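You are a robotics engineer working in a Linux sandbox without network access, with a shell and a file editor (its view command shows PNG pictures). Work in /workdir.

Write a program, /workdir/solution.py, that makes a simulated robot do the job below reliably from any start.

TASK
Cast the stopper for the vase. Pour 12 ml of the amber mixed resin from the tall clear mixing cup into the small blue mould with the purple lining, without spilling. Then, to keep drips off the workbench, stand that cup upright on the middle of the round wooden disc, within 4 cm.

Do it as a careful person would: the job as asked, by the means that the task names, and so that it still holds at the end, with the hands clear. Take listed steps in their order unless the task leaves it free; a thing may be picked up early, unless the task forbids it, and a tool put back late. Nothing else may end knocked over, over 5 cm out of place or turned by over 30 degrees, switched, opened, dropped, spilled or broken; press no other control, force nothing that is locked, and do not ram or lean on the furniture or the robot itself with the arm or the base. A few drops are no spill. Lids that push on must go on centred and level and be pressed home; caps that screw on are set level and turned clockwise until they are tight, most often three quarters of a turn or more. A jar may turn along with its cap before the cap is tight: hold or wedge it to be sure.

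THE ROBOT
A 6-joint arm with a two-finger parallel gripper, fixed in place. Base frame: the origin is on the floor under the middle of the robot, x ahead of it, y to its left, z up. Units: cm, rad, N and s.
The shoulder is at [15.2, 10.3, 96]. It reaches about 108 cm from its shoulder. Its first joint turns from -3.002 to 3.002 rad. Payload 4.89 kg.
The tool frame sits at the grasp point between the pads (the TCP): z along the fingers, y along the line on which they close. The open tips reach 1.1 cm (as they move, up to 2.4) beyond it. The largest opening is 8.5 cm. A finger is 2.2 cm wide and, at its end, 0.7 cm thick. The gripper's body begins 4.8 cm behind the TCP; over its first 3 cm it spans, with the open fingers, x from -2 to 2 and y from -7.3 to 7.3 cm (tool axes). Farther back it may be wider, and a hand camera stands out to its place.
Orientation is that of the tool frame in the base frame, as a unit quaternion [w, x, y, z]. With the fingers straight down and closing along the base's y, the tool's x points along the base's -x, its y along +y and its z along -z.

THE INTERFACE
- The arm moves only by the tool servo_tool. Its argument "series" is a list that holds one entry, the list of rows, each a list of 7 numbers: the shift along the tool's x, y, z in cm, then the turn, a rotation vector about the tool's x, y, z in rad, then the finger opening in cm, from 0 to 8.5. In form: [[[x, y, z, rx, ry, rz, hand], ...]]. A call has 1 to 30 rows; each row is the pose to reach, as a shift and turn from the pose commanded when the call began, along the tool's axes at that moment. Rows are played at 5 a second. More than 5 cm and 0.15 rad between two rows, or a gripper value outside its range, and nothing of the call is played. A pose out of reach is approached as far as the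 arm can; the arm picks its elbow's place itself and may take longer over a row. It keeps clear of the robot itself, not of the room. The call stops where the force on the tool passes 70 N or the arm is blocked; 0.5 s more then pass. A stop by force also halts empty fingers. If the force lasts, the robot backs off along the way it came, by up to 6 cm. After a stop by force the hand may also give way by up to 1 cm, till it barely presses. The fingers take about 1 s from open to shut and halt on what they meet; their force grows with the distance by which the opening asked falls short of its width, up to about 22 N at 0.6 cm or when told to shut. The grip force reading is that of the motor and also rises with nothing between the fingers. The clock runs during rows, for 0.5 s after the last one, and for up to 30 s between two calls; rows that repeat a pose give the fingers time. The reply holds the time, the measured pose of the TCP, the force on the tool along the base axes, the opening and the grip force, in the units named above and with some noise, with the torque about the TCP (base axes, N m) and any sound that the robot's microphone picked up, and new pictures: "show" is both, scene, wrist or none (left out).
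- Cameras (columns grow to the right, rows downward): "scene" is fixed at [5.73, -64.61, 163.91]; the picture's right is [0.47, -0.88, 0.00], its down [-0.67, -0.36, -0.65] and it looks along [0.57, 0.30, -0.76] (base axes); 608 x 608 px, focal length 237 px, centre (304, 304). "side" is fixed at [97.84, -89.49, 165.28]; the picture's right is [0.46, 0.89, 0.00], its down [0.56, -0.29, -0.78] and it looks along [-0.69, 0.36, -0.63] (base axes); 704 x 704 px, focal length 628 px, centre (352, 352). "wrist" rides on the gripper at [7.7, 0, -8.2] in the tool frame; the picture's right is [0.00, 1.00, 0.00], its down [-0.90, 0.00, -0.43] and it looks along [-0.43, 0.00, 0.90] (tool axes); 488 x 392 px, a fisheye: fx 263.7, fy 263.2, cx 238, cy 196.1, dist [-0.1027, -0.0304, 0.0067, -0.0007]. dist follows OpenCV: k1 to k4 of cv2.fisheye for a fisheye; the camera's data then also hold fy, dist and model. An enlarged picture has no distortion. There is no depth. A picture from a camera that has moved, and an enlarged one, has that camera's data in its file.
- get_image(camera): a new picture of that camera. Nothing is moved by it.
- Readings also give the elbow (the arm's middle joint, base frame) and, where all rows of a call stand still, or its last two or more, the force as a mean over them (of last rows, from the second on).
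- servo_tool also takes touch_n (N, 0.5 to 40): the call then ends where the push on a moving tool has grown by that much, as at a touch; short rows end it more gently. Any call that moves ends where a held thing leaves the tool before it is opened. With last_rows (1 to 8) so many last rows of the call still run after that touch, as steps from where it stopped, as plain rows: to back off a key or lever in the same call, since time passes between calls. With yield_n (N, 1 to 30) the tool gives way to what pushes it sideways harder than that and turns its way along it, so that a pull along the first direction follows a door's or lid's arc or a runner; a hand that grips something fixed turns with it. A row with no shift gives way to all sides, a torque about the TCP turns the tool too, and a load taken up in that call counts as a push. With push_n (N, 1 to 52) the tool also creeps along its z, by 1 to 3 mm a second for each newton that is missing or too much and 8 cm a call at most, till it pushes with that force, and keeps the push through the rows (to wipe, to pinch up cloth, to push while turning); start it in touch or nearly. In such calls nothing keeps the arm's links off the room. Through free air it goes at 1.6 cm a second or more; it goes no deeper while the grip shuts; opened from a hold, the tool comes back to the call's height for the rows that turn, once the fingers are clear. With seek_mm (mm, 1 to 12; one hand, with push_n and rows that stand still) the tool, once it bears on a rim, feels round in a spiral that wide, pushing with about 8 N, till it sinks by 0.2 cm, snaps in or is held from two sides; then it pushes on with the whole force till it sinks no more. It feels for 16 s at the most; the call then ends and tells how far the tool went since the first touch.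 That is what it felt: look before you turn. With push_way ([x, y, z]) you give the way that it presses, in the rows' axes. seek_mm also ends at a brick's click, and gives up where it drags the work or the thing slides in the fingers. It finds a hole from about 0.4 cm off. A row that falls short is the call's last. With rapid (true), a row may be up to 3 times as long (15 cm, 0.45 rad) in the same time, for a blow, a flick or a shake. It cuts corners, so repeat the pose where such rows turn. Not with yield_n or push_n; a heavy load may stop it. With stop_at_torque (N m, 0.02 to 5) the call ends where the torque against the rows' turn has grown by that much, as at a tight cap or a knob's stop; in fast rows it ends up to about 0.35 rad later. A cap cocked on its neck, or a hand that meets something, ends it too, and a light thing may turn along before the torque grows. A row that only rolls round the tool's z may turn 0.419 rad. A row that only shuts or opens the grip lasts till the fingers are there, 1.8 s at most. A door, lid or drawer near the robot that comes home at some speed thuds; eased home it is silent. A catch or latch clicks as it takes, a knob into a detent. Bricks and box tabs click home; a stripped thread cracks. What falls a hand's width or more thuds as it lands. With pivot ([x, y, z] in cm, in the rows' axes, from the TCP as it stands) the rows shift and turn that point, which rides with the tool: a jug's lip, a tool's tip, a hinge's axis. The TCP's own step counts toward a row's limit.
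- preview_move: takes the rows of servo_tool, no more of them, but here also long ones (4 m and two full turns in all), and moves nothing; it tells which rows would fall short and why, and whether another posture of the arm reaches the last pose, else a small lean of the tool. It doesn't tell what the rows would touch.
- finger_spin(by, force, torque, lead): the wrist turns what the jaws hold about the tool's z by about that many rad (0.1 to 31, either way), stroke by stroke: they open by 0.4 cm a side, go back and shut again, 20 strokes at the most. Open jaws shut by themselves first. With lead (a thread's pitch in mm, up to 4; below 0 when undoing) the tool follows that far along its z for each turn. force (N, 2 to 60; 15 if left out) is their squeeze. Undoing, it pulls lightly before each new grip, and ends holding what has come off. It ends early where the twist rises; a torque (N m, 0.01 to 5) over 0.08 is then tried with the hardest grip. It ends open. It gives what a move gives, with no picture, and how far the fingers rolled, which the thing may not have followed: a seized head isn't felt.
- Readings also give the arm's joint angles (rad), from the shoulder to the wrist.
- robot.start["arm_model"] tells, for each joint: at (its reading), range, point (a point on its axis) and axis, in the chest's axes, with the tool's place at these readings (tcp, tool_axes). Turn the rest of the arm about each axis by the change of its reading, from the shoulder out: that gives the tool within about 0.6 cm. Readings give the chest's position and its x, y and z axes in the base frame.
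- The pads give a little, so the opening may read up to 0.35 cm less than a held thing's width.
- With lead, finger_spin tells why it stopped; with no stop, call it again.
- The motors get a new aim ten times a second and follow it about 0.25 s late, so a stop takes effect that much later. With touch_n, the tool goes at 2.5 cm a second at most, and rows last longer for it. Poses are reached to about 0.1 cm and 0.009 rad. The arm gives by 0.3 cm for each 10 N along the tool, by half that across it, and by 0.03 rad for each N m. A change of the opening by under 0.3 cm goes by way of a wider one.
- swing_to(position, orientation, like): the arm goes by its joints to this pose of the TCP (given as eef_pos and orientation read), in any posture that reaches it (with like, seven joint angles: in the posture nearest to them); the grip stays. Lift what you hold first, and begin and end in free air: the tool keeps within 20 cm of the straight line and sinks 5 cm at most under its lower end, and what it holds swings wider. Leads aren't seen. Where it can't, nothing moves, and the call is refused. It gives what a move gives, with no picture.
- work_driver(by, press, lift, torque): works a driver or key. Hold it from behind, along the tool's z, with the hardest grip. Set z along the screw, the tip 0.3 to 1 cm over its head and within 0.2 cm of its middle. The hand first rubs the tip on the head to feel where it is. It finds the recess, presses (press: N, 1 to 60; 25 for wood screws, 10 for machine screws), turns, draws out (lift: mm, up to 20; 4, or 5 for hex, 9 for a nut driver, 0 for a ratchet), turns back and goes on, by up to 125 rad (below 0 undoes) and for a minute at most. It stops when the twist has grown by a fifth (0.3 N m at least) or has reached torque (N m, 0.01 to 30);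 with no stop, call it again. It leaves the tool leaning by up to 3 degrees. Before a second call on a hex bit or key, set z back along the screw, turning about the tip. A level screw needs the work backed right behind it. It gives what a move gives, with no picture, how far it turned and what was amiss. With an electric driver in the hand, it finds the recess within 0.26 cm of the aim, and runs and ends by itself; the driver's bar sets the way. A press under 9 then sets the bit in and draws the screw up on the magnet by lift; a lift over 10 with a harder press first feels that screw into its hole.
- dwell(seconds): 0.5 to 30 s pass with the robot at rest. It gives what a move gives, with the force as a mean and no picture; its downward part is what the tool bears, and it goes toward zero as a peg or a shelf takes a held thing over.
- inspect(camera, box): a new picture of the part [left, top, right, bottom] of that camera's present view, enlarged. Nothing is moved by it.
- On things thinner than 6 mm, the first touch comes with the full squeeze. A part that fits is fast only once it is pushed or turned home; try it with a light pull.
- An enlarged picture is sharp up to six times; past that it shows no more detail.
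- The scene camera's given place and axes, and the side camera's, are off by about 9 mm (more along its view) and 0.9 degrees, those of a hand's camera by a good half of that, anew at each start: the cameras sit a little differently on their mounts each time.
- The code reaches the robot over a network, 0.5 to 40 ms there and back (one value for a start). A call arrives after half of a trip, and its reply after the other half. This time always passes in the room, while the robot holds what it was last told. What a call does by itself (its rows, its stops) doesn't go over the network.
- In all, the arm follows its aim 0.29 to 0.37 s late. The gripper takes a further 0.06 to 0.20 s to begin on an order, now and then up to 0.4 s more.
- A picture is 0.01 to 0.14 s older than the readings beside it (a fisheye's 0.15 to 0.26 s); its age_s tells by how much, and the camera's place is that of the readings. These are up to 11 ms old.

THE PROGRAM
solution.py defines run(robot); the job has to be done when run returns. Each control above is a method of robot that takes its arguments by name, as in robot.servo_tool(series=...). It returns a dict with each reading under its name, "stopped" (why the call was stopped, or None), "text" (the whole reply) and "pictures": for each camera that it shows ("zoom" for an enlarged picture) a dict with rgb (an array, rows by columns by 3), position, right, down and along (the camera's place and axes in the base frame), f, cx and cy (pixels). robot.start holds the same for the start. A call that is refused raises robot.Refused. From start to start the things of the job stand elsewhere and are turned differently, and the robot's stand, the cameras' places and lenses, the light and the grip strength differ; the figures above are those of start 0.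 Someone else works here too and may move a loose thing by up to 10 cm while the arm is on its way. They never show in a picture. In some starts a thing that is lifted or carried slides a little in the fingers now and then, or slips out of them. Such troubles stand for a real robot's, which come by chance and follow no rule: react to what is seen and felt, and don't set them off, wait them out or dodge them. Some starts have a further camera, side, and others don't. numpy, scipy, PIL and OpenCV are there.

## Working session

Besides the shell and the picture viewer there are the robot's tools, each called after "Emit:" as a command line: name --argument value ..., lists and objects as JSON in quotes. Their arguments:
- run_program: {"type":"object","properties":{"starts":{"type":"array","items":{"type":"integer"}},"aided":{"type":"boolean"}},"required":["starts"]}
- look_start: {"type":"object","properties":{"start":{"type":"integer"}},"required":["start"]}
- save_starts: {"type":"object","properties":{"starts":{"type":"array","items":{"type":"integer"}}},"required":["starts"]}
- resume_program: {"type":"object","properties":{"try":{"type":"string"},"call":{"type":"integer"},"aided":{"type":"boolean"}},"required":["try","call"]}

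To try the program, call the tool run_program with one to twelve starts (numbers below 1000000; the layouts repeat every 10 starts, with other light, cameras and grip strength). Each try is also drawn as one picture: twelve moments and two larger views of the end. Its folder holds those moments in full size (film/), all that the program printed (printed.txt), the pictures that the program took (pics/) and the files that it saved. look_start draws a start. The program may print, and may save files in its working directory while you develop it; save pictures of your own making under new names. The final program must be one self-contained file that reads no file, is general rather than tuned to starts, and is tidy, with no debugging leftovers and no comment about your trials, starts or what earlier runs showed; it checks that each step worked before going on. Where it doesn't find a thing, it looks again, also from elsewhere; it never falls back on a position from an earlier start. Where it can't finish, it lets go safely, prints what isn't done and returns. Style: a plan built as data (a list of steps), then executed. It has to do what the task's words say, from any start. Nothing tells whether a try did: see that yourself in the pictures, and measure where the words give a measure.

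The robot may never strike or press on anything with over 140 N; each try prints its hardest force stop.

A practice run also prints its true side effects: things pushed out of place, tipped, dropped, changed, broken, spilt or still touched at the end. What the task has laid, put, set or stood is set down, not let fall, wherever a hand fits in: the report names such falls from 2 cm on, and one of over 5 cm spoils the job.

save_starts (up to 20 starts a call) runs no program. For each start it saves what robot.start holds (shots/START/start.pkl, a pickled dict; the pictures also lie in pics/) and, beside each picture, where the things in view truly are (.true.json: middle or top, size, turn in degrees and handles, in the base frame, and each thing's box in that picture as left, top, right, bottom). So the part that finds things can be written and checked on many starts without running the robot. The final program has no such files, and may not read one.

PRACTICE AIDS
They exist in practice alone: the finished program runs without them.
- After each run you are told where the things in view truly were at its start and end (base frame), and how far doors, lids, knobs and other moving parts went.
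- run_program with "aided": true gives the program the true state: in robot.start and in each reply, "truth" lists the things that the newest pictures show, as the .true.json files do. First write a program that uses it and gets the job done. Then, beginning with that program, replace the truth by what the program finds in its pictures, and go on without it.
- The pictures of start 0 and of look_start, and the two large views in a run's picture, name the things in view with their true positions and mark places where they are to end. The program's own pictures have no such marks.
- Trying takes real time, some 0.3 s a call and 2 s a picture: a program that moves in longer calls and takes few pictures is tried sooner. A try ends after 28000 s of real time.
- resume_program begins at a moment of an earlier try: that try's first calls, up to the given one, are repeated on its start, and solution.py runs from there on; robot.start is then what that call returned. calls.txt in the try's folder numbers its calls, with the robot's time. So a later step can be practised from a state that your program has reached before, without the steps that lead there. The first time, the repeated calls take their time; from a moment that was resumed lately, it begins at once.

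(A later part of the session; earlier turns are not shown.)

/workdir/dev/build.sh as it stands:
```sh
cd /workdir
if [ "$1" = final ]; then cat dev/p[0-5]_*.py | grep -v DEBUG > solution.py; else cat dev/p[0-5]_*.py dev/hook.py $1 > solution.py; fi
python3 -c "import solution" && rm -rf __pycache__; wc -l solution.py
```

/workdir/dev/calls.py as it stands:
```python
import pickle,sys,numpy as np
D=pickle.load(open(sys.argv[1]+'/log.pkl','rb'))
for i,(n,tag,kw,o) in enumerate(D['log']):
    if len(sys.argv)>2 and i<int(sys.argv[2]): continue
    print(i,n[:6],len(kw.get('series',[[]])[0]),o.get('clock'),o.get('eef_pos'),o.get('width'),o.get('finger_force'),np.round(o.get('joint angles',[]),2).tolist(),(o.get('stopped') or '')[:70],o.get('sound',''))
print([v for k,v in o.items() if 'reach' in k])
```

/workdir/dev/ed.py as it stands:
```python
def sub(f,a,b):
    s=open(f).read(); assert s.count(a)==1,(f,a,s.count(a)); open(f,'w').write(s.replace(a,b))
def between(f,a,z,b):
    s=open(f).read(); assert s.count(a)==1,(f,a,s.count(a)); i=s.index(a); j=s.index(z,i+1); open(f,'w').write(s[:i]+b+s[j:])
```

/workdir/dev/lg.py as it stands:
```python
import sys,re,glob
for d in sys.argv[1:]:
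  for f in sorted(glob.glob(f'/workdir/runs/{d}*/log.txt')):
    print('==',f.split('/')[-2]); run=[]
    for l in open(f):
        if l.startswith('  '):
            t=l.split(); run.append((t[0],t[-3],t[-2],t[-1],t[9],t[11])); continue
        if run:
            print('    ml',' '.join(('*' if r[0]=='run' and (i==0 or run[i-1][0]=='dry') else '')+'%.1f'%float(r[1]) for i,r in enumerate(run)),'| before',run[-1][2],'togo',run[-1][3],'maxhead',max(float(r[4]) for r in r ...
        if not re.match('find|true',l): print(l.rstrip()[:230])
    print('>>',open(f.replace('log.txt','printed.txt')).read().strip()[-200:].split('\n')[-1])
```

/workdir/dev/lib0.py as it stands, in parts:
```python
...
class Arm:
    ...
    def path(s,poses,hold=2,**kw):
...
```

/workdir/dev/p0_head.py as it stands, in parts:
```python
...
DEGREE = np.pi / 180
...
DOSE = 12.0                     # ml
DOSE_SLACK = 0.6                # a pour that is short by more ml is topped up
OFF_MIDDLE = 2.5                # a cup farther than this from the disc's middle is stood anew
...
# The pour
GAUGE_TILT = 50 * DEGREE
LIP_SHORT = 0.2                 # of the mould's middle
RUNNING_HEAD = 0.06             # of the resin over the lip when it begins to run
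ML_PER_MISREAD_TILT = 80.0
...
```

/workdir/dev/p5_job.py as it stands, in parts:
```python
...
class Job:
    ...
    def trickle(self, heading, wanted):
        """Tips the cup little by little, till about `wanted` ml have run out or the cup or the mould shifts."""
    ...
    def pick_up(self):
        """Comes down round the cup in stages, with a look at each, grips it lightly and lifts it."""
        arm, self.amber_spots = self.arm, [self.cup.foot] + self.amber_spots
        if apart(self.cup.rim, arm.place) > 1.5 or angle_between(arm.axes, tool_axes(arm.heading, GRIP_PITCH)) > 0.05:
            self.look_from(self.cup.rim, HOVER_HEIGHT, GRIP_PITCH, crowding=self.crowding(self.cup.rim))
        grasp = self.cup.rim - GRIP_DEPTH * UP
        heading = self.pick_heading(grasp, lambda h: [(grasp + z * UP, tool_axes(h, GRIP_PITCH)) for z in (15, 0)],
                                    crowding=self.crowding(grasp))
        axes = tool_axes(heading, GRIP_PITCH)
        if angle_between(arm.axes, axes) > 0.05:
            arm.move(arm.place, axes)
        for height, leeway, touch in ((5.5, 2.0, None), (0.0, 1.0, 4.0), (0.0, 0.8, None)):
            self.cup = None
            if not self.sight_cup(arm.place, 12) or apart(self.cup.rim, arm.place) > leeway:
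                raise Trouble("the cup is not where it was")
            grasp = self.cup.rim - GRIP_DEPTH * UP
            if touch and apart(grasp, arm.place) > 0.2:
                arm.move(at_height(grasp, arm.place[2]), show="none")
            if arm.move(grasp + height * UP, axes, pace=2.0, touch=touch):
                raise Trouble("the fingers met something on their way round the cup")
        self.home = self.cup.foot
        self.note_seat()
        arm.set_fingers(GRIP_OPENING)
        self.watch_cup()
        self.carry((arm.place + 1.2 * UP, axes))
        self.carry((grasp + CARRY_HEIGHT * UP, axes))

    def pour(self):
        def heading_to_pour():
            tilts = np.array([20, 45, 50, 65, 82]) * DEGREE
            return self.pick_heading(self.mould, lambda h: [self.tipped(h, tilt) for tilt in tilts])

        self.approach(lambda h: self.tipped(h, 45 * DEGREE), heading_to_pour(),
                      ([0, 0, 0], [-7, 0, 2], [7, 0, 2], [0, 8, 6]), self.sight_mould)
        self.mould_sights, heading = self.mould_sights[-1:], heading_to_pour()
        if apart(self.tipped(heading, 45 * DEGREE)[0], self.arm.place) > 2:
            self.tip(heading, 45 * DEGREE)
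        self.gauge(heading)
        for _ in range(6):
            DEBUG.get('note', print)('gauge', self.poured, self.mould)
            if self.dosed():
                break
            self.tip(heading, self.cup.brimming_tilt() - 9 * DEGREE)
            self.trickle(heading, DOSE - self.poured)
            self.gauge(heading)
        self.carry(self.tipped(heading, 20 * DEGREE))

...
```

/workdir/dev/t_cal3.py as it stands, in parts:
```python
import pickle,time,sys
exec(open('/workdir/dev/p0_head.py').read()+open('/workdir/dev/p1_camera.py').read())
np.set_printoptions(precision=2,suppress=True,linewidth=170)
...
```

Emit:
run_program --starts '[60,61,62,63,64,65,66,67,68,69]' --aided true

```text
start 60: the program ran to its end; ended at 152 s after 81 calls; force stops 0; side effects: none; picture: runs/017_start60/film.png
truly, at the start (base frame, cm): mixing cup middle [24.9, -56.7, 94.7], turned 121.0 degrees; silicone mould middle [50.3, -39.8, 93.1], turned 0.0 degrees; round table top middle [31.2, -82.6, 90.9], turned 44.0 degrees; bottle cap middle [5.6, -62.8, 101.5], turned 40.0 degrees; mixing cup middle [-24.0, -87.0, 94.7], turned 40.0 degrees; resin bottle middle [5.6, -62.8, 96.0], turned 40.0 degrees; stirring stick middle [7.0, -77.0, 90.1], turned 0.0 degrees; bottle cap middle [9.5, -57.4, 101.5], turned 40.0 degrees; mixing cup middle [-35.0, -82.0, 94.7], turned 70.0 degrees; hardener bottle middle [9.5, -57.4, 96.0], turned 40.0 degrees; stirring stick middle [-43.9, -73.2, 95.5], turned -5.0 degrees; stirring stick middle [-43.8, -71.2, 95.4], turned -4.0 degrees; stirring stick middle [-44.0, -72.2, 95.1], turned -5.0 degrees; sheathing tape middle [-9.9, -44.8, 93.0], turned 58.0 degrees; pot lid middle [-39.0, -55.0, 95.9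], turned 0.0 degrees; stick tin middle [-45.0, -72.0, 93.4], turned 0.0 degrees
truly, at the end (base frame, cm): mixing cup middle [31.3, -82.5, 96.5], turned 120.0 degrees; silicone mould middle [50.3, -39.7, 93.1], turned 0.0 degrees; round table top middle [31.2, -82.6, 90.9], turned 44.0 degrees; bottle cap middle [5.6, -62.8, 101.5], turned 40.0 degrees; bottle cap middle [9.5, -57.4, 101.5], turned 40.0 degrees; stirring stick middle [7.0, -77.0, 90.1], turned 0.0 degrees; resin bottle middle [5.6, -62.8, 96.0], turned 40.0 degrees; hardener bottle middle [9.5, -57.4, 96.0], turned 40.0 degrees; putty plug middle [54.5, -77.1, 100.7], turned 0.0 degrees; vase middle [54.5, -77.1, 96.0], turned 0.0 degrees; measuring cup middle [46.4, -57.5, 91.6], turned 20.0 degrees
truly, parts that move: resin box lid turns from 0 (shut) to 170 (open) degrees: 36.5 at the start, 36.5 to 36.5 on the way, 36.5 at the end
FAULT 0
Trouble with 'pick up the cup': the cup is not where it was
Poured 12.3 ml; the cup stands 0.1 cm from the disc's middle.

start 61: the program ran to its end; ended at 150 s after 82 calls; force stops 0; side effects: none; picture: runs/017_start61/film.png
truly, at the start (base frame, cm): mixing cup middle [28.3, -53.0, 94.7], turned -17.0 degrees; silicone mould middle [45.3, -39.8, 93.1], turned 0.0 degrees; round table top middle [24.7, -79.9, 90.9], turned -26.0 degrees; bottle cap middle [4.5, -57.4, 101.5], turned 40.0 degrees; bottle cap middle [0.6, -62.8, 101.5], turned 40.0 degrees; hardener bottle middle [4.5, -57.4, 96.0], turned 40.0 degrees; resin bottle middle [0.6, -62.8, 96.0], turned 40.0 degrees; masking tape middle [16.7, -37.0, 91.7], turned 10.0 degrees; screwdriver middle [6.4, -39.9, 91.5], turned -40.0 degrees; sheathing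 tape middle [-14.9, -44.8, 93.0], turned 58.0 degrees; stirring stick middle [2.0, -77.0, 90.1], turned 0.0 degrees
truly, at the end (base frame, cm): mixing cup middle [24.8, -79.8, 96.5], turned -86.0 degrees; silicone mould middle [45.3, -39.7, 93.1], turned 0.0 degrees; round table top middle [24.7, -79.9, 90.9], turned -26.0 degrees; bottle cap middle [0.6, -62.8, 101.5], turned 40.0 degrees; bottle cap middle [4.5, -57.4, 101.5], turned 40.0 degrees; resin bottle middle [0.6, -62.8, 96.0], turned 40.0 degrees; hardener bottle middle [4.5, -57.4, 96.0], turned 40.0 degrees; stirring stick middle [2.0, -77.0, 90.1], turned 0.0 degrees; putty plug middle [49.5, -77.1, 100.7], turned 0.0 degrees; measuring cup middle [41.4, -57.5, 91.6], turned 20.0 degrees; vase middle [49.5, -77.1, 96.0], turned 0.0 degrees; masking tape middle [16.7, -37.0, 91.7], turned 10.0 degrees; measuring cup middle [48.2, -56.9, 91.6], turned 150.0 degrees; sheathing tape middle [-14.9, -44.8, 93.0], turned 58.0 degrees; screwdriver middle [6.4, -39.9, 91.5], turned -40.0 degrees
truly, parts that move: resin box lid turns from 0 (shut) to 170 (open) degrees: 36.5 at the start, 36.5 to 36.5 on the way, 36.5 at the end
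FAULT 1
Trouble with 'pick up the cup': the cup is not where it was
Poured 11.9 ml; the cup stands 0.1 cm from the disc's middle.

start 62: the program ran to its end; ended at 156 s after 81 calls; force stops 0; side effects: none; picture: runs/017_start62/film.png
truly, at the start (base frame, cm): mixing cup middle [73.1, 29.3, 94.7], turned -40.0 degrees; silicone mould middle [44.8, 45.3, 93.1], turned 90.0 degrees; round table top middle [98.7, 12.0, 90.9], turned 144.0 degrees; paper towel middle [35.6, 39.6, 89.6], its own corners [[43.5, 23.3, 90.0], [51.2, 48.6, 90.0], [27.3, 55.9, 89.9], [24.3, 30.8, 82.8]], 95% lying open; wood splint middle [39.3, 38.4, 90.2], turned 94.0 degrees; crumpled cling film middle [44.8, 44.8, 91.8]; plywood offcut middle [46.5, 49.1, 90.6], turned 94.0 degrees; masking tape middle [42.0, 16.7, 91.7], turned 100.0 degrees; taped dowel middle [41.2, 63.2, 90.3], turned -7.0 degrees; resin box lid middle [47.4, 72.9, 104.2], turned to 36.5 degrees (shut 0.0, open 170.0)
truly, at the end (base frame, cm): mixing cup middle [98.7, 11.8, 96.5], turned -66.0 degrees; silicone mould middle [44.7, 45.3, 93.1], turned 90.0 degrees; round table top middle [98.7, 12.0, 90.9], turned 143.0 degrees; stirring stick middle [82.0, 2.0, 90.1], turned 90.0 degrees; bottle cap middle [67.8, 0.6, 101.5], turned 130.0 degrees; resin bottle middle [67.8, 0.6, 96.0], turned 130.0 degrees; bottle cap middle [62.4, 4.5, 101.5], turned 130.0 degrees; hardener bottle middle [62.4, 4.5, 96.0], turned 130.0 degrees; putty scrap middle [67.9, 10.0, 90.1], turned 90.0 degrees; mixing cup middle [92.0, -29.0, 94.7], turned 130.0 degrees
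truly, parts that move: resin box lid turns from 0 (shut) to 170 (open) degrees: 36.5 at the start, 36.5 to 36.5 on the way, 36.5 at the end
FAULT 2
Trouble with 'pick up the cup': the cup is not where it was
Poured 13.0 ml; the cup stands 0.4 cm from the disc's middle.

start 63: the program ran to its end; ended at 168 s after 87 calls; force stops 0; side effects: none; picture: runs/017_start63/film.png
truly, at the start (base frame, cm): mixing cup middle [25.5, -59.0, 94.7], turned -7.0 degrees; silicone mould middle [45.3, -39.8, 93.1], turned 0.0 degrees; round table top middle [25.7, -88.4, 90.9], turned 123.0 degrees; wood splint middle [38.4, -34.3, 90.2], turned 4.0 degrees; crumpled cling film middle [44.8, -39.8, 91.8]; paper towel middle [39.6, -30.6, 89.6], its own corners [[23.3, -38.5, 90.0], [48.6, -46.2, 90.0], [55.9, -22.3, 89.9], [30.8, -19.3, 82.8]], 95% lying open; masking tape middle [16.7, -37.0, 91.7], turned 10.0 degrees; plywood offcut middle [49.1, -41.5, 90.6], turned 4.0 degrees; measuring cup middle [41.4, -57.5, 91.6], turned 20.0 degrees
truly, at the end (base frame, cm): mixing cup middle [25.5, -88.4, 96.5], turned -23.0 degrees; silicone mould middle [45.3, -39.7, 93.1], turned 0.0 degrees; round table top middle [25.7, -88.4, 90.9], turned 123.0 degrees; bottle cap middle [0.6, -62.8, 101.5], turned 40.0 degrees; bottle cap middle [4.5, -57.4, 101.5], turned 40.0 degrees; stirring stick middle [2.0, -77.0, 90.1], turned 0.0 degrees; resin bottle middle [0.6, -62.8, 96.0], turned 40.0 degrees; putty scrap middle [10.0, -62.9, 90.1], turned 0.0 degrees; hardener bottle middle [4.5, -57.4, 96.0], turned 40.0 degrees; putty plug middle [49.5, -77.1, 100.7], turned 0.0 degrees; vase middle [49.5, -77.1, 96.0], turned 0.0 degrees; measuring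 cup middle [41.4, -57.5, 91.6], turned 20.0 degrees
truly, parts that move: resin box lid turns from 0 (shut) to 170 (open) degrees: 36.5 at the start, 36.5 to 36.5 on the way, 36.5 at the end
FAULT 3
Trouble with 'pick up the cup': slipped out
Poured 11.5 ml; the cup stands 0.3 cm from the disc's middle.

start 64: the program ran to its end; ended at 178 s after 108 calls; force stops 0; side effects: none; picture: runs/017_start64/film.png
truly, at the start (base frame, cm): mixing cup middle [21.7, -59.2, 94.7], turned -106.0 degrees; silicone mould middle [45.3, -39.8, 93.1], turned 0.0 degrees; round table top middle [26.9, -80.5, 90.9], turned -54.0 degrees; paper towel middle [39.6, -30.6, 89.6], its own corners [[23.3, -38.5, 90.0], [48.6, -46.2, 90.0], [55.9, -22.3, 89.9], [30.8, -19.3, 82.8]], 95% lying open; wood splint middle [38.4, -34.3, 90.2], turned 4.0 degrees; crumpled cling film middle [44.8, -39.8, 91.8]; plywood offcut middle [49.1, -41.5, 90.6], turned 4.0 degrees; taped dowel middle [63.2, -36.2, 90.3], turned -97.0 degrees; resin box lid middle [72.9, -42.4, 104.2], turned to 36.5 degrees (shut 0.0, open 170.0)
truly, at the end (base frame, cm): mixing cup middle [27.0, -80.5, 96.5], turned -129.0 degrees; silicone mould middle [45.3, -39.7, 93.1], turned 0.0 degrees; round table top middle [26.9, -80.5, 90.9], turned -54.0 degrees; bottle cap middle [4.5, -57.4, 101.5], turned 40.0 degrees; bottle cap middle [0.6, -62.8, 101.5], turned 40.0 degrees; hardener bottle middle [4.5, -57.4, 96.0], turned 40.0 degrees; resin bottle middle [0.6, -62.8, 96.0], turned 40.0 degrees; putty scrap middle [10.0, -62.9, 90.1], turned 0.0 degrees; stirring stick middle [2.0, -77.0, 90.1], turned 0.0 degrees; measuring cup middle [41.4, -57.5, 91.6], turned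 20.0 degrees; putty plug middle [49.5, -77.1, 100.7], turned 0.0 degrees; vase middle [49.5, -77.1, 96.0], turned 0.0 degrees; masking tape middle [16.7, -37.0, 91.7], turned 10.0 degrees; measuring cup middle [48.2, -56.9, 91.6], turned 150.0 degrees; screwdriver middle [6.4, -39.9, 91.5], turned -40.0 degrees
truly, parts that move: resin box lid turns from 0 (shut) to 170 (open) degrees: 36.5 at the start, 36.5 to 36.5 on the way, 36.5 at the end
FAULT 4
Trouble with 'pick up the cup': the cup is not where it was
Trouble with 'pick up the cup': the fingers met something on their way round the cup
Poured 12.7 ml; the cup stands 0.1 cm from the disc's middle.

start 65: the program ran to its end; ended at 182 s after 93 calls; force stops 0; side effects: none; picture: runs/017_start65/film.png
truly, at the start (base frame, cm): mixing cup middle [64.1, 28.1, 94.7], turned -116.0 degrees; silicone mould middle [44.7, 45.4, 93.1], turned 90.0 degrees; round table top middle [95.2, 10.7, 90.9], turned -172.0 degrees; bottle cap middle [62.4, 4.6, 101.5], turned 130.0 degrees; screwdriver middle [44.9, 6.4, 91.5], turned 50.0 degrees; bottle cap middle [67.8, 0.7, 101.5], turned 130.0 degrees; hardener bottle middle [62.4, 4.6, 96.0], turned 130.0 degrees; masking tape middle [42.0, 16.8, 91.7], turned 100.0 degrees; sheathing tape middle [49.8, -14.9, 93.0], turned 148.0 degrees; resin bottle middle [67.8, 0.7, 96.0], turned 130.0 degrees
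truly, at the end (base frame, cm): mixing cup middle [95.3, 10.7, 96.5], turned -127.0 degrees; silicone mould middle [44.7, 45.4, 93.1], turned 90.0 degrees; round table top middle [95.2, 10.7, 90.9], turned -172.0 degrees; bottle cap middle [67.8, 0.7, 101.5], turned 130.0 degrees; stirring stick middle [82.0, 2.0, 90.1], turned 90.0 degrees; resin bottle middle [67.8, 0.7, 96.0], turned 130.0 degrees; bottle cap middle [62.4, 4.6, 101.5], turned 130.0 degrees; hardener bottle middle [62.4, 4.6, 96.0], turned 130.0 degrees; mixing cup middle [92.0, -29.0, 94.7], turned 130.0 degrees; mixing cup middle [87.0, -40.0, 94.7], turned 160.0 degrees
truly, parts that move: resin box lid turns from 0 (shut) to 170 (open) degrees: 36.5 at the start, 36.5 to 36.5 on the way, 36.5 at the end
FAULT 5
Trouble with 'pour 12 ml into the mould': the cup has slid too far in the fingers
Poured 12.0 ml; the cup stands 0.2 cm from the disc's middle.

start 66: the program ran to its end; ended at 140 s after 72 calls; force stops 0; side effects: none; picture: runs/017_start66/film.png
truly, at the start (base frame, cm): mixing cup middle [33.5, -54.1, 94.7], turned 103.0 degrees; silicone mould middle [50.3, -39.8, 93.1], turned 0.0 degrees; round table top middle [29.8, -81.6, 90.9], turned 54.0 degrees; crumpled cling film middle [49.8, -39.8, 91.8]; paper towel middle [44.6, -30.6, 89.6], its own corners [[28.3, -38.5, 90.0], [53.6, -46.2, 90.0], [60.9, -22.3, 89.9], [35.8, -19.3, 82.8]], 95% lying open; wood splint middle [43.4, -34.3, 90.2], turned 4.0 degrees; plywood offcut middle [54.1, -41.5, 90.6], turned 4.0 degrees; resin box lid middle [77.9, -42.4, 104.2], turned to 36.5 degrees (shut 0.0, open 170.0); taped dowel middle [68.2, -36.2, 90.3], turned -97.0 degrees; masking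 tape middle [21.7, -37.0, 91.7], turned 10.0 degrees; resin box middle [77.9, -42.3, 96.3], turned -30.0 degrees; measuring cup middle [53.2, -56.9, 91.6], turned 150.0 degrees; measuring cup middle [46.4, -57.5, 91.6], turned 20.0 degrees
truly, at the end (base frame, cm): mixing cup middle [29.8, -81.7, 96.5], turned 70.0 degrees; silicone mould middle [50.3, -39.7, 93.1], turned 0.0 degrees; round table top middle [29.8, -81.6, 90.9], turned 54.0 degrees; bottle cap middle [5.6, -62.8, 101.5], turned 40.0 degrees; bottle cap middle [9.5, -57.4, 101.5], turned 40.0 degrees; resin bottle middle [5.6, -62.8, 96.0], turned 40.0 degrees; stirring stick middle [7.0, -77.0, 90.1], turned 0.0 degrees; hardener bottle middle [9.5, -57.4, 96.0], turned 40.0 degrees; putty scrap middle [15.0, -62.9, 90.1], turned 0.0 degrees; putty plug middle [54.5, -77.1, 100.7], turned 0.0 degrees; measuring cup middle [46.4, -57.5, 91.6], turned 20.0 degrees; vase middle [54.5, -77.1, 96.0], turned 0.0 degrees
truly, parts that move: resin box lid turns from 0 (shut) to 170 (open) degrees: 36.5 at the start, 36.5 to 36.5 on the way, 36.5 at the end
FAULT 6
Poured 12.8 ml; the cup stands 0.2 cm from the disc's middle.

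start 67: the program ran to its end; ended at 296 s after 148 calls; force stops 0; side effects: none; picture: runs/017_start67/film.png
truly, at the start (base frame, cm): mixing cup middle [29.9, -53.4, 94.7], turned 103.0 degrees; silicone mould middle [45.3, -39.8, 93.1], turned 0.0 degrees; round table top middle [26.8, -83.1, 90.9], turned 144.0 degrees; resin box lid middle [72.9, -42.4, 104.2], turned to 36.5 degrees (shut 0.0, open 170.0); paper towel middle [39.6, -30.6, 89.6], its own corners [[23.3, -38.5, 90.0], [48.6, -46.2, 90.0], [55.9, -22.3, 89.9], [30.8, -19.3, 82.8]], 95% lying open; taped dowel middle [63.2, -36.2, 90.3], turned -97.0 degrees; crumpled cling film middle [44.8, -39.8, 91.8]; wood splint middle [38.4, -34.3, 90.2], turned 4.0 degrees; plywood offcut middle [49.1, -41.5, 90.6], turned 4.0 degrees; resin box middle [72.9, -42.3, 96.3], turned -30.0 degrees
truly, at the end (base frame, cm): mixing cup middle [29.8, -53.4, 94.7], turned 106.0 degrees; silicone mould middle [45.3, -39.8, 93.1], turned 0.0 degrees; round table top middle [26.8, -83.1, 90.9], turned 144.0 degrees; measuring cup middle [41.4, -57.5, 91.6], turned 20.0 degrees; bottle cap middle [4.5, -57.4, 101.5], turned 40.0 degrees; masking tape middle [16.7, -37.0, 91.7], turned 10.0 degrees; measuring cup middle [48.2, -56.9, 91.6], turned 150.0 degrees; crumpled cling film middle [44.8, -39.8, 91.8]; hardener bottle middle [4.5, -57.4, 96.0], turned 40.0 degrees; putty scrap middle [10.0, -62.9, 90.1], turned 0.0 degrees; wood splint middle [38.4, -34.3, 90.2], turned 4.0 degrees; plywood offcut middle [49.1, -41.5, 90.6], turned 4.0 degrees; bottle cap middle [0.6, -62.8, 101.5], turned 40.0 degrees; paper towel middle [39.6, -30.6, 89.6], its own corners [[23.3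, -38.5, 90.0], [48.6, -46.2, 90.0], [55.9, -22.3, 89.9], [30.8, -19.3, 82.8]], 95% lying open; resin bottle middle [0.6, -62.8, 96.0], turned 40.0 degrees; putty plug middle [49.5, -77.1, 100.7], turned 0.0 degrees
truly, parts that move: resin box lid turns from 0 (shut) to 170 (open) degrees: 36.5 at the start, 36.5 to 36.5 on the way, 36.5 at the end
FAULT 7
Trouble with 'pour 12 ml into the mould': the place for the cup is not to be seen
Trouble with 'pour 12 ml into the mould': the place for the cup is not to be seen
Trouble with 'pour 12 ml into the mould': the place for the cup is not to be seen
Trouble with 'pour 12 ml into the mould': the place for the cup is not to be seen
Trouble with 'pour 12 ml into the mould': the place for the cup is not to be seen
Trouble with 'pour 12 ml into the mould': the place for the cup is not to be seen
Trouble with 'pour 12 ml into the mould': the place for the cup is not to be seen
Trouble with 'pour 12 ml into the mould': the place for the cup is not to be seen
Not done: pick up the cup; pour 12 ml into the mould; stand the cup on the middle of the disc

start 68: the program ran to its end; ended at 133 s after 71 calls; force stops 0; side effects: none; picture: runs/017_start68/film.png
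truly, at the start (base frame, cm): mixing cup middle [71.0, 25.6, 94.7], turned 41.0 degrees; silicone mould middle [44.8, 45.3, 93.1], turned 90.0 degrees; round table top middle [99.9, 14.6, 90.9], turned 12.0 degrees; bottle cap middle [62.4, 4.5, 101.5], turned 130.0 degrees; masking tape middle [42.0, 16.7, 91.7], turned 100.0 degrees; hardener bottle middle [62.4, 4.5, 96.0], turned 130.0 degrees; bottle cap middle [67.8, 0.6, 101.5], turned 130.0 degrees; screwdriver middle [44.9, 6.4, 91.5], turned 50.0 degrees; wood splint middle [39.3, 38.4, 90.2], turned 94.0 degrees; resin bottle middle [67.8, 0.6, 96.0], turned 130.0 degrees; crumpled cling film middle [44.8, 44.8, 91.8]; paper towel middle [35.6, 39.6, 89.6], its own corners [[43.5, 23.3, 90.0], [51.2, 48.6, 90.0], [27.3, 55.9, 89.9], [24.3, 30.8, 82.8]], 95% lying open; measuring cup middle [62.5, 41.4, 91.6], turned 110.0 degrees; plywood offcut middle [46.5, 49.1, 90.6], turned 94.0 degrees; measuring cup middle [61.9, 48.2, 91.6], turned -120.0 degrees; sheathing tape middle [49.8, -14.9, 93.0], turned 148.0 degrees
truly, at the end (base frame, cm): mixing cup middle [99.9, 14.6, 96.5], turned 28.0 degrees; silicone mould middle [44.7, 45.3, 93.1], turned 90.0 degrees; round table top middle [99.9, 14.6, 90.9], turned 12.0 degrees; stirring stick middle [82.0, 2.0, 90.1], turned 90.0 degrees; bottle cap middle [67.8, 0.6, 101.5], turned 130.0 degrees; resin bottle middle [67.8, 0.6, 96.0], turned 130.0 degrees; bottle cap middle [62.4, 4.5, 101.5], turned 130.0 degrees; hardener bottle middle [62.4, 4.5, 96.0], turned 130.0 degrees; mixing cup middle [92.0, -29.0, 94.7], turned 130.0 degrees
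truly, parts that move: resin box lid turns from 0 (shut) to 170 (open) degrees: 36.5 at the start, 36.5 to 36.5 on the way, 36.5 at the end
FAULT 8
Trouble with 'pick up the cup': the cup is not where it was
Poured 12.3 ml; the cup stands 0.2 cm from the disc's middle.

start 69: the program ran to its end; ended at 256 s after 130 calls; force stops 0; side effects: none; picture: runs/017_start69/film.png
truly, at the start (base frame, cm): mixing cup middle [24.1, -56.1, 94.7], turned -9.0 degrees; silicone mould middle [40.3, -39.8, 93.1], turned 0.0 degrees; round table top middle [20.1, -89.1, 90.9], turned -87.0 degrees; resin box lid middle [67.9, -42.4, 104.2], turned to 36.5 degrees (shut 0.0, open 170.0); crumpled cling film middle [39.8, -39.8, 91.8]; taped dowel middle [58.2, -36.2, 90.3], turned -97.0 degrees; plywood offcut middle [44.1, -41.5, 90.6], turned 4.0 degrees; paper towel middle [34.6, -30.6, 89.6], its own corners [[18.3, -38.5, 90.0], [43.6, -46.2, 90.0], [50.9, -22.3, 89.9], [25.8, -19.3, 82.8]], 95% lying open; wood splint middle [33.4, -34.3, 90.2], turned 4.0 degrees; resin box middle [67.9, -42.3, 96.3], turned -30.0 degrees; measuring cup middle [43.2, -56.9, 91.6], turned 150.0 degrees; measuring cup middle [36.4, -57.5, 91.6], turned 20.0 degrees
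truly, at the end (base frame, cm): mixing cup middle [20.0, -89.2, 96.5], turned -44.0 degrees; silicone mould middle [40.3, -39.7, 93.1], turned 0.0 degrees; round table top middle [20.1, -89.1, 90.9], turned -87.0 degrees; bottle cap middle [-4.4, -62.8, 101.5], turned 40.0 degrees; bottle cap middle [-0.5, -57.4, 101.5], turned 40.0 degrees; stirring stick middle [-3.0, -77.0, 90.1], turned 0.0 degrees; resin bottle middle [-4.4, -62.8, 96.0], turned 40.0 degrees; putty scrap middle [5.0, -62.9, 90.1], turned 0.0 degrees; hardener bottle middle [-0.5, -57.4, 96.0], turned 40.0 degrees; putty plug middle [44.5, -77.1, 100.7], turned 0.0 degrees; vase middle [44.5, -77.1, 96.0], turned 0.0 degrees; measuring cup middle [36.4, -57.5, 91.6], turned 20.0 degrees
truly, parts that move: resin box lid turns from 0 (shut) to 170 (open) degrees: 36.5 at the start, 36.5 to 36.5 on the way, 36.5 at the end
FAULT 9
Trouble with 'pour 12 ml into the mould': the cup has slid too far in the fingers
Poured 12.0 ml; the cup stands 0.2 cm from the disc's middle.
```

```bash
cd /workdir && python3 dev/lg.py 017 | grep -v -E '^(pick|touch|stand|pour|TROUBLE|>>)' | sed -e 's/ head .*\] \(-\?[0-9.]*\) \[.*/ poured \1/' | cut -c1-300; python3 dev/calls.py runs/017_start64 | grep -v previe | head -30 | cut -c1-200
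```

```text
== 017_start60
gauge #30 62.0 6.77 tilt 50.61 V 40.45 poured 0.0
    ml 37.1 37.0 36.7 36.3 37.7 37.1 37.3 35.9 36.5 *36.3 36.4 36.4 35.9 35.0 35.4 33.7 32.8 31.7 30.5 29.8 28.9 27.9 27.8 26.8 25.9 25.4 25.3 24.4 24.2 | before 36.82 togo -0.2 maxhead 0.207 arm 75.59
gauge #63 112.6 6.77 tilt 51.09 V 28.15 poured 12.3
== 017_start61
gauge #32 62.5 6.84 tilt 49.94 V 39.92 poured 0.0
    ml 37.2 37.3 37.1 36.7 36.8 36.6 37.0 36.6 36.5 *36.9 36.0 35.5 35.7 34.7 34.0 33.0 31.6 31.4 30.0 29.6 29.2 28.3 28.0 27.4 26.6 26.4 25.2 25.3 25.1 25.2 25.4 24.1 23.7 | before 36.74 togo -0.32 maxhead 0.186 arm 76.96
gauge #69 119.1 6.84 tilt 50.93 V 27.99 poured 11.93
== 017_start62
gauge #32 64.3 6.76 tilt 50.07 V 40.57 poured 0.0
    ml 36.7 36.6 37.0 36.4 36.3 36.1 35.9 36.4 36.1 35.5 *35.7 35.7 35.8 35.2 33.7 33.3 32.4 31.4 30.6 29.5 28.4 27.6 26.7 26.0 25.6 25.4 24.7 23.9 23.6 | before 36.0 togo -0.08 maxhead 0.207 arm 76.11
gauge #65 117.2 6.76 tilt 52.20 V 27.59 poured 12.98
== 017_start63
gauge #37 76.9 6.83 tilt 50.92 V 39.79 poured 0.0
    ml 36.4 36.8 36.7 37.2 37.1 36.7 35.8 *36.7 35.1 36.0 35.1 34.9 34.4 32.9 34.1 32.9 33.2 30.7 30.0 29.5 28.1 27.8 27.7 27.0 26.2 25.8 25.6 25.0 24.4 23.7 | before 36.7 togo -0.45 maxhead 0.185 arm 76.61
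gauge #71 130.4 6.83 tilt 50.05 V 28.34 poured 11.45
== 017_start64
gauge #57 88.5 6.59 tilt 50.67 V 40.01 poured 0.0
    ml 37.8 37.9 38.0 38.6 37.0 37.1 *36.6 36.6 36.9 36.6 36.6 35.9 35.6 33.7 33.5 32.6 30.6 30.1 29.0 28.5 27.9 27.8 27.7 27.6 26.9 26.1 26.1 26.2 25.8 24.8 24.6 | before 37.48 togo -0.42 maxhead 0.207 arm 79.00
gauge #92 141.1 6.59 tilt 50.06 V 27.30 poured 12.71
== 017_start65
gauge #46 96.6 6.79 tilt 50.33 V 40.30 poured 0.0
    ml 36.2 36.8 36.2 36.0 36.2 36.2 35.7 36.1 *35.6 36.0 35.5 35.2 34.6 33.2 32.8 32.0 31.3 30.9 30.0 29.9 28.2 27.4 27.5 25.5 24.1 24.4 23.5 | before 36.05 togo -0.6 maxhead 0.18 arm 75.81
gauge #77 143.1 6.79 tilt 51.49 V 28.30 poured 12.0
== 017_start66
gauge #23 51.9 6.81 tilt 50.34 V 40.28 poured 0.0
    ml 37.7 38.0 38.0 37.3 37.1 *37.2 37.2 37.3 36.7 36.1 36.0 35.8 35.4 34.0 33.0 31.9 30.9 30.1 29.3 28.8 27.8 27.8 27.0 27.4 26.0 25.5 25.5 25.9 24.5 23.9 | before 37.5 togo -0.76 maxhead 0.168 arm 76.18
gauge #57 105.1 6.81 tilt 50.18 V 27.48 poured 12.8
== 017_start67
== 017_start68
gauge #27 52.2 6.76 tilt 49.69 V 40.38 poured 0.0
    ml 37.4 38.2 37.3 37.9 37.0 37.1 36.7 *37.2 36.4 36.3 36.4 35.2 34.2 33.9 33.0 32.7 31.7 30.4 30.7 28.4 27.7 27.3 25.8 25.4 25.4 24.3 | before 37.13 togo -0.41 maxhead 0.172 arm 75.42
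gauge #57 99.2 6.76 tilt 51.49 V 28.10 poured 12.28
== 017_start69
gauge #22 49.0 6.72 tilt 50.65 V 40.19 poured 0.0
    ml 37.0 36.7 36.6 36.8 37.1 37.4 35.5 *36.5 36.6 36.2 36.4 35.5 34.3 33.4 33.1 32.4 32.2 31.9 31.9 30.7 30.8 30.9 30.2 28.6 | before 36.71 togo -0.02 maxhead 0.174 arm 70.43
gauge #50 93.3 6.72 tilt 51.14 V 32.81 poured 7.38
gauge #80 161.0 6.73 tilt 50.30 V 32.63 poured 7.56
    ml 28.7 29.2 28.2 | before 28.67 togo 5.06 maxhead -0.126 arm 74.79
gauge #89 177.1 6.62 tilt 51.22 V 32.19 poured 8.0
    ml 29.1 29.1 28.6 28.2 28.7 28.1 28.1 28.1 27.8 27.9 *28.3 28.0 26.2 27.1 27.1 26.8 25.8 25.9 26.0 25.2 24.5 24.6 24.2 23.2 | before 28.07 togo -0.09 maxhead 0.184 arm 84.99
gauge #117 222.6 6.48 tilt 51.33 V 28.18 poured 12.01
0 start 0 0.0 [44.67, -13.35, 123.46] 8.52 0.0 [-0.67, -0.22, 0.0, 1.53, 1.31, 1.57, -0.67]  
2 servo_ 22 6.6 [45.61, -32.01, 123.89] 8.52 0.1 [-1.01, 0.11, 0.0, 1.18, 1.12, 1.43, 0.69]  
3 servo_ 22 11.6 [37.55, -51.84, 124.38] 8.52 0.0 [-1.4, 0.08, 0.0, 1.34, 1.61, 1.18, 2.07]  
5 servo_ 16 16.0 [41.41, -43.76, 109.13] 8.52 0.1 [-1.24, 0.16, 0.0, 1.52, 1.57, 1.34, 1.12]  
20 servo_ 10 18.9 [58.83, -50.35, 112.68] 8.52 0.1 [-0.99, 0.63, 0.0, 0.76, 1.28, 1.44, 0.91]  
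22 servo_ 5 20.7 [58.25, -46.22, 112.61] 8.52 0.0 [-0.97, 0.53, 0.0, 0.91, 1.33, 1.43, 0.89]  
24 servo_ 21 27.5 [37.77, -52.01, 124.55] 8.52 0.1 [-1.4, 0.08, 0.0, 1.33, 1.62, 1.18, 2.07]  
26 servo_ 12 31.2 [16.02, -49.97, 124.43] 8.52 0.1 [-1.84, -0.16, 0.0, 1.55, 1.56, 1.16, 1.96]  
28 servo_ 18 36.0 [16.73, -62.96, 112.5] 8.52 0.1 [-1.66, 0.37, 0.0, 1.15, 1.41, 1.44, 0.86]  
30 servo_ 17 40.4 [22.18, -59.65, 108.9] 8.52 0.1 [-1.82, 0.1, 0.0, 1.84, 2.12, 0.8, 1.83]  
32 servo_ 7 46.1 [32.16, -59.42, 108.76] 8.52 0.2 [-1.64, 0.18, 0.0, 1.77, 2.17, 0.82, 1.89]  
35 servo_ 17 50.2 [27.26, -63.74, 112.55] 8.52 0.1 [-1.5, 0.46, 0.0, 1.03, 1.37, 1.43, 0.88]  
37 servo_ 18 54.6 [22.13, -59.39, 108.83] 8.52 0.0 [-1.82, 0.1, 0.0, 1.84, 2.12, 0.81, 1.83]  
39 servo_ 8 57.1 [21.64, -59.32, 102.05] 8.52 0.1 [-1.83, 0.17, 0.0, 1.95, 2.29, 0.8, 1.82]  
40 servo_ 7 60.4 [21.81, -59.13, 96.42] 8.52 0.1 [-1.83, 0.25, 0.0, 2.03, 2.46, 0.8, 1.83] stopped in row 7: the force on the tool changed by as much as was aske 
41 servo_ 10 63.0 [21.79, -59.23, 108.88] 8.52 0.2 [-1.83, 0.09, 0.0, 1.85, 2.12, 0.8, 1.83]  
43 get_im 0 None None None None []  
44 servo_ 8 65.5 [21.82, -59.2, 102.06] 8.52 0.0 [-1.82, 0.16, 0.0, 1.96, 2.31, 0.81, 1.83]  
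45 servo_ 7 68.9 [21.75, -59.34, 96.53] 8.52 0.0 [-1.83, 0.25, 0.0, 2.02, 2.45, 0.8, 1.83]  
46 servo_ 3 70.4 [21.7, -59.25, 96.57] 8.52 0.1 [-1.83, 0.25, 0.0, 2.02, 2.44, 0.8, 1.82]  
47 servo_ 3 72.0 [21.65, -59.25, 96.61] 6.79 10.9 [-1.83, 0.25, 0.0, 2.02, 2.44, 0.8, 1.82]  
48 servo_ 4 73.6 [21.76, -59.21, 97.74] 6.79 10.6 [-1.83, 0.23, 0.0, 2.01, 2.43, 0.8, 1.83]  
49 servo_ 11 76.6 [21.68, -59.31, 111.51] 6.79 9.6 [-1.83, 0.07, 0.0, 1.8, 2.05, 0.8, 1.83]  
52 servo_ 19 81.3 [30.34, -39.63, 111.71] 6.79 9.1 [-1.32, -0.12, 0.0, 1.75, 1.65, 1.56, 1.86]  
54 servo_ 9 84.0 [40.24, -40.21, 111.69] 6.67 8.5 [-1.13, 0.04, 0.0, 1.61, 1.66, 1.56, 1.91]  
55 servo_ 3 85.4 [40.23, -40.21, 111.68] 6.59 16.1 [-1.13, 0.04, 0.0, 1.61, 1.66, 1.56, 1.91]  
56 servo_ 11 88.5 [39.96, -40.15, 103.02] 6.59 15.1 [-1.06, 0.12, 0.0, 1.73, 1.8, 1.7, 1.98]  
57 inspec 0 None None None None []  
58 servo_ 6 90.7 [40.45, -40.17, 100.83] 6.59 15.2 [-0.99, 0.21, 0.0, 1.68, 1.74, 1.85, 2.07]  
59 servo_ 6 92.8 [40.74, -40.21, 99.55] 6.59 15.5 [-0.93, 0.3, 0.0, 1.62, 1.64, 1.99, 2.17]  
```

```bash
cd /workdir && python3 - <<'E'
import sys; sys.path.insert(0,'dev')
from ed import *
sub('dev/p5_job.py',"self.trickle(heading, DOSE - self.poured)","self.trickle(heading, SURE_SHARE * (DOSE - self.poured))")
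sub('dev/p5_job.py',"(0.0, 1.0, 4.0)","(0.4, 1.0, 4.0)")
sub('dev/p0_head.py',"DOSE_SLACK = 0.6 ","DOSE_SLACK = 0.5 ")
sub('dev/p0_head.py',"GAUGE_TILT = 50 * DEGREE\n","GAUGE_TILT = 50 * DEGREE\nSURE_SHARE = 0.88               # of what is missing is poured before it is measured again\n")
E
sh dev/build.sh; rm -f runs/016*/log.pkl runs/012*/log.pkl
```

```text
1141 solution.py
```

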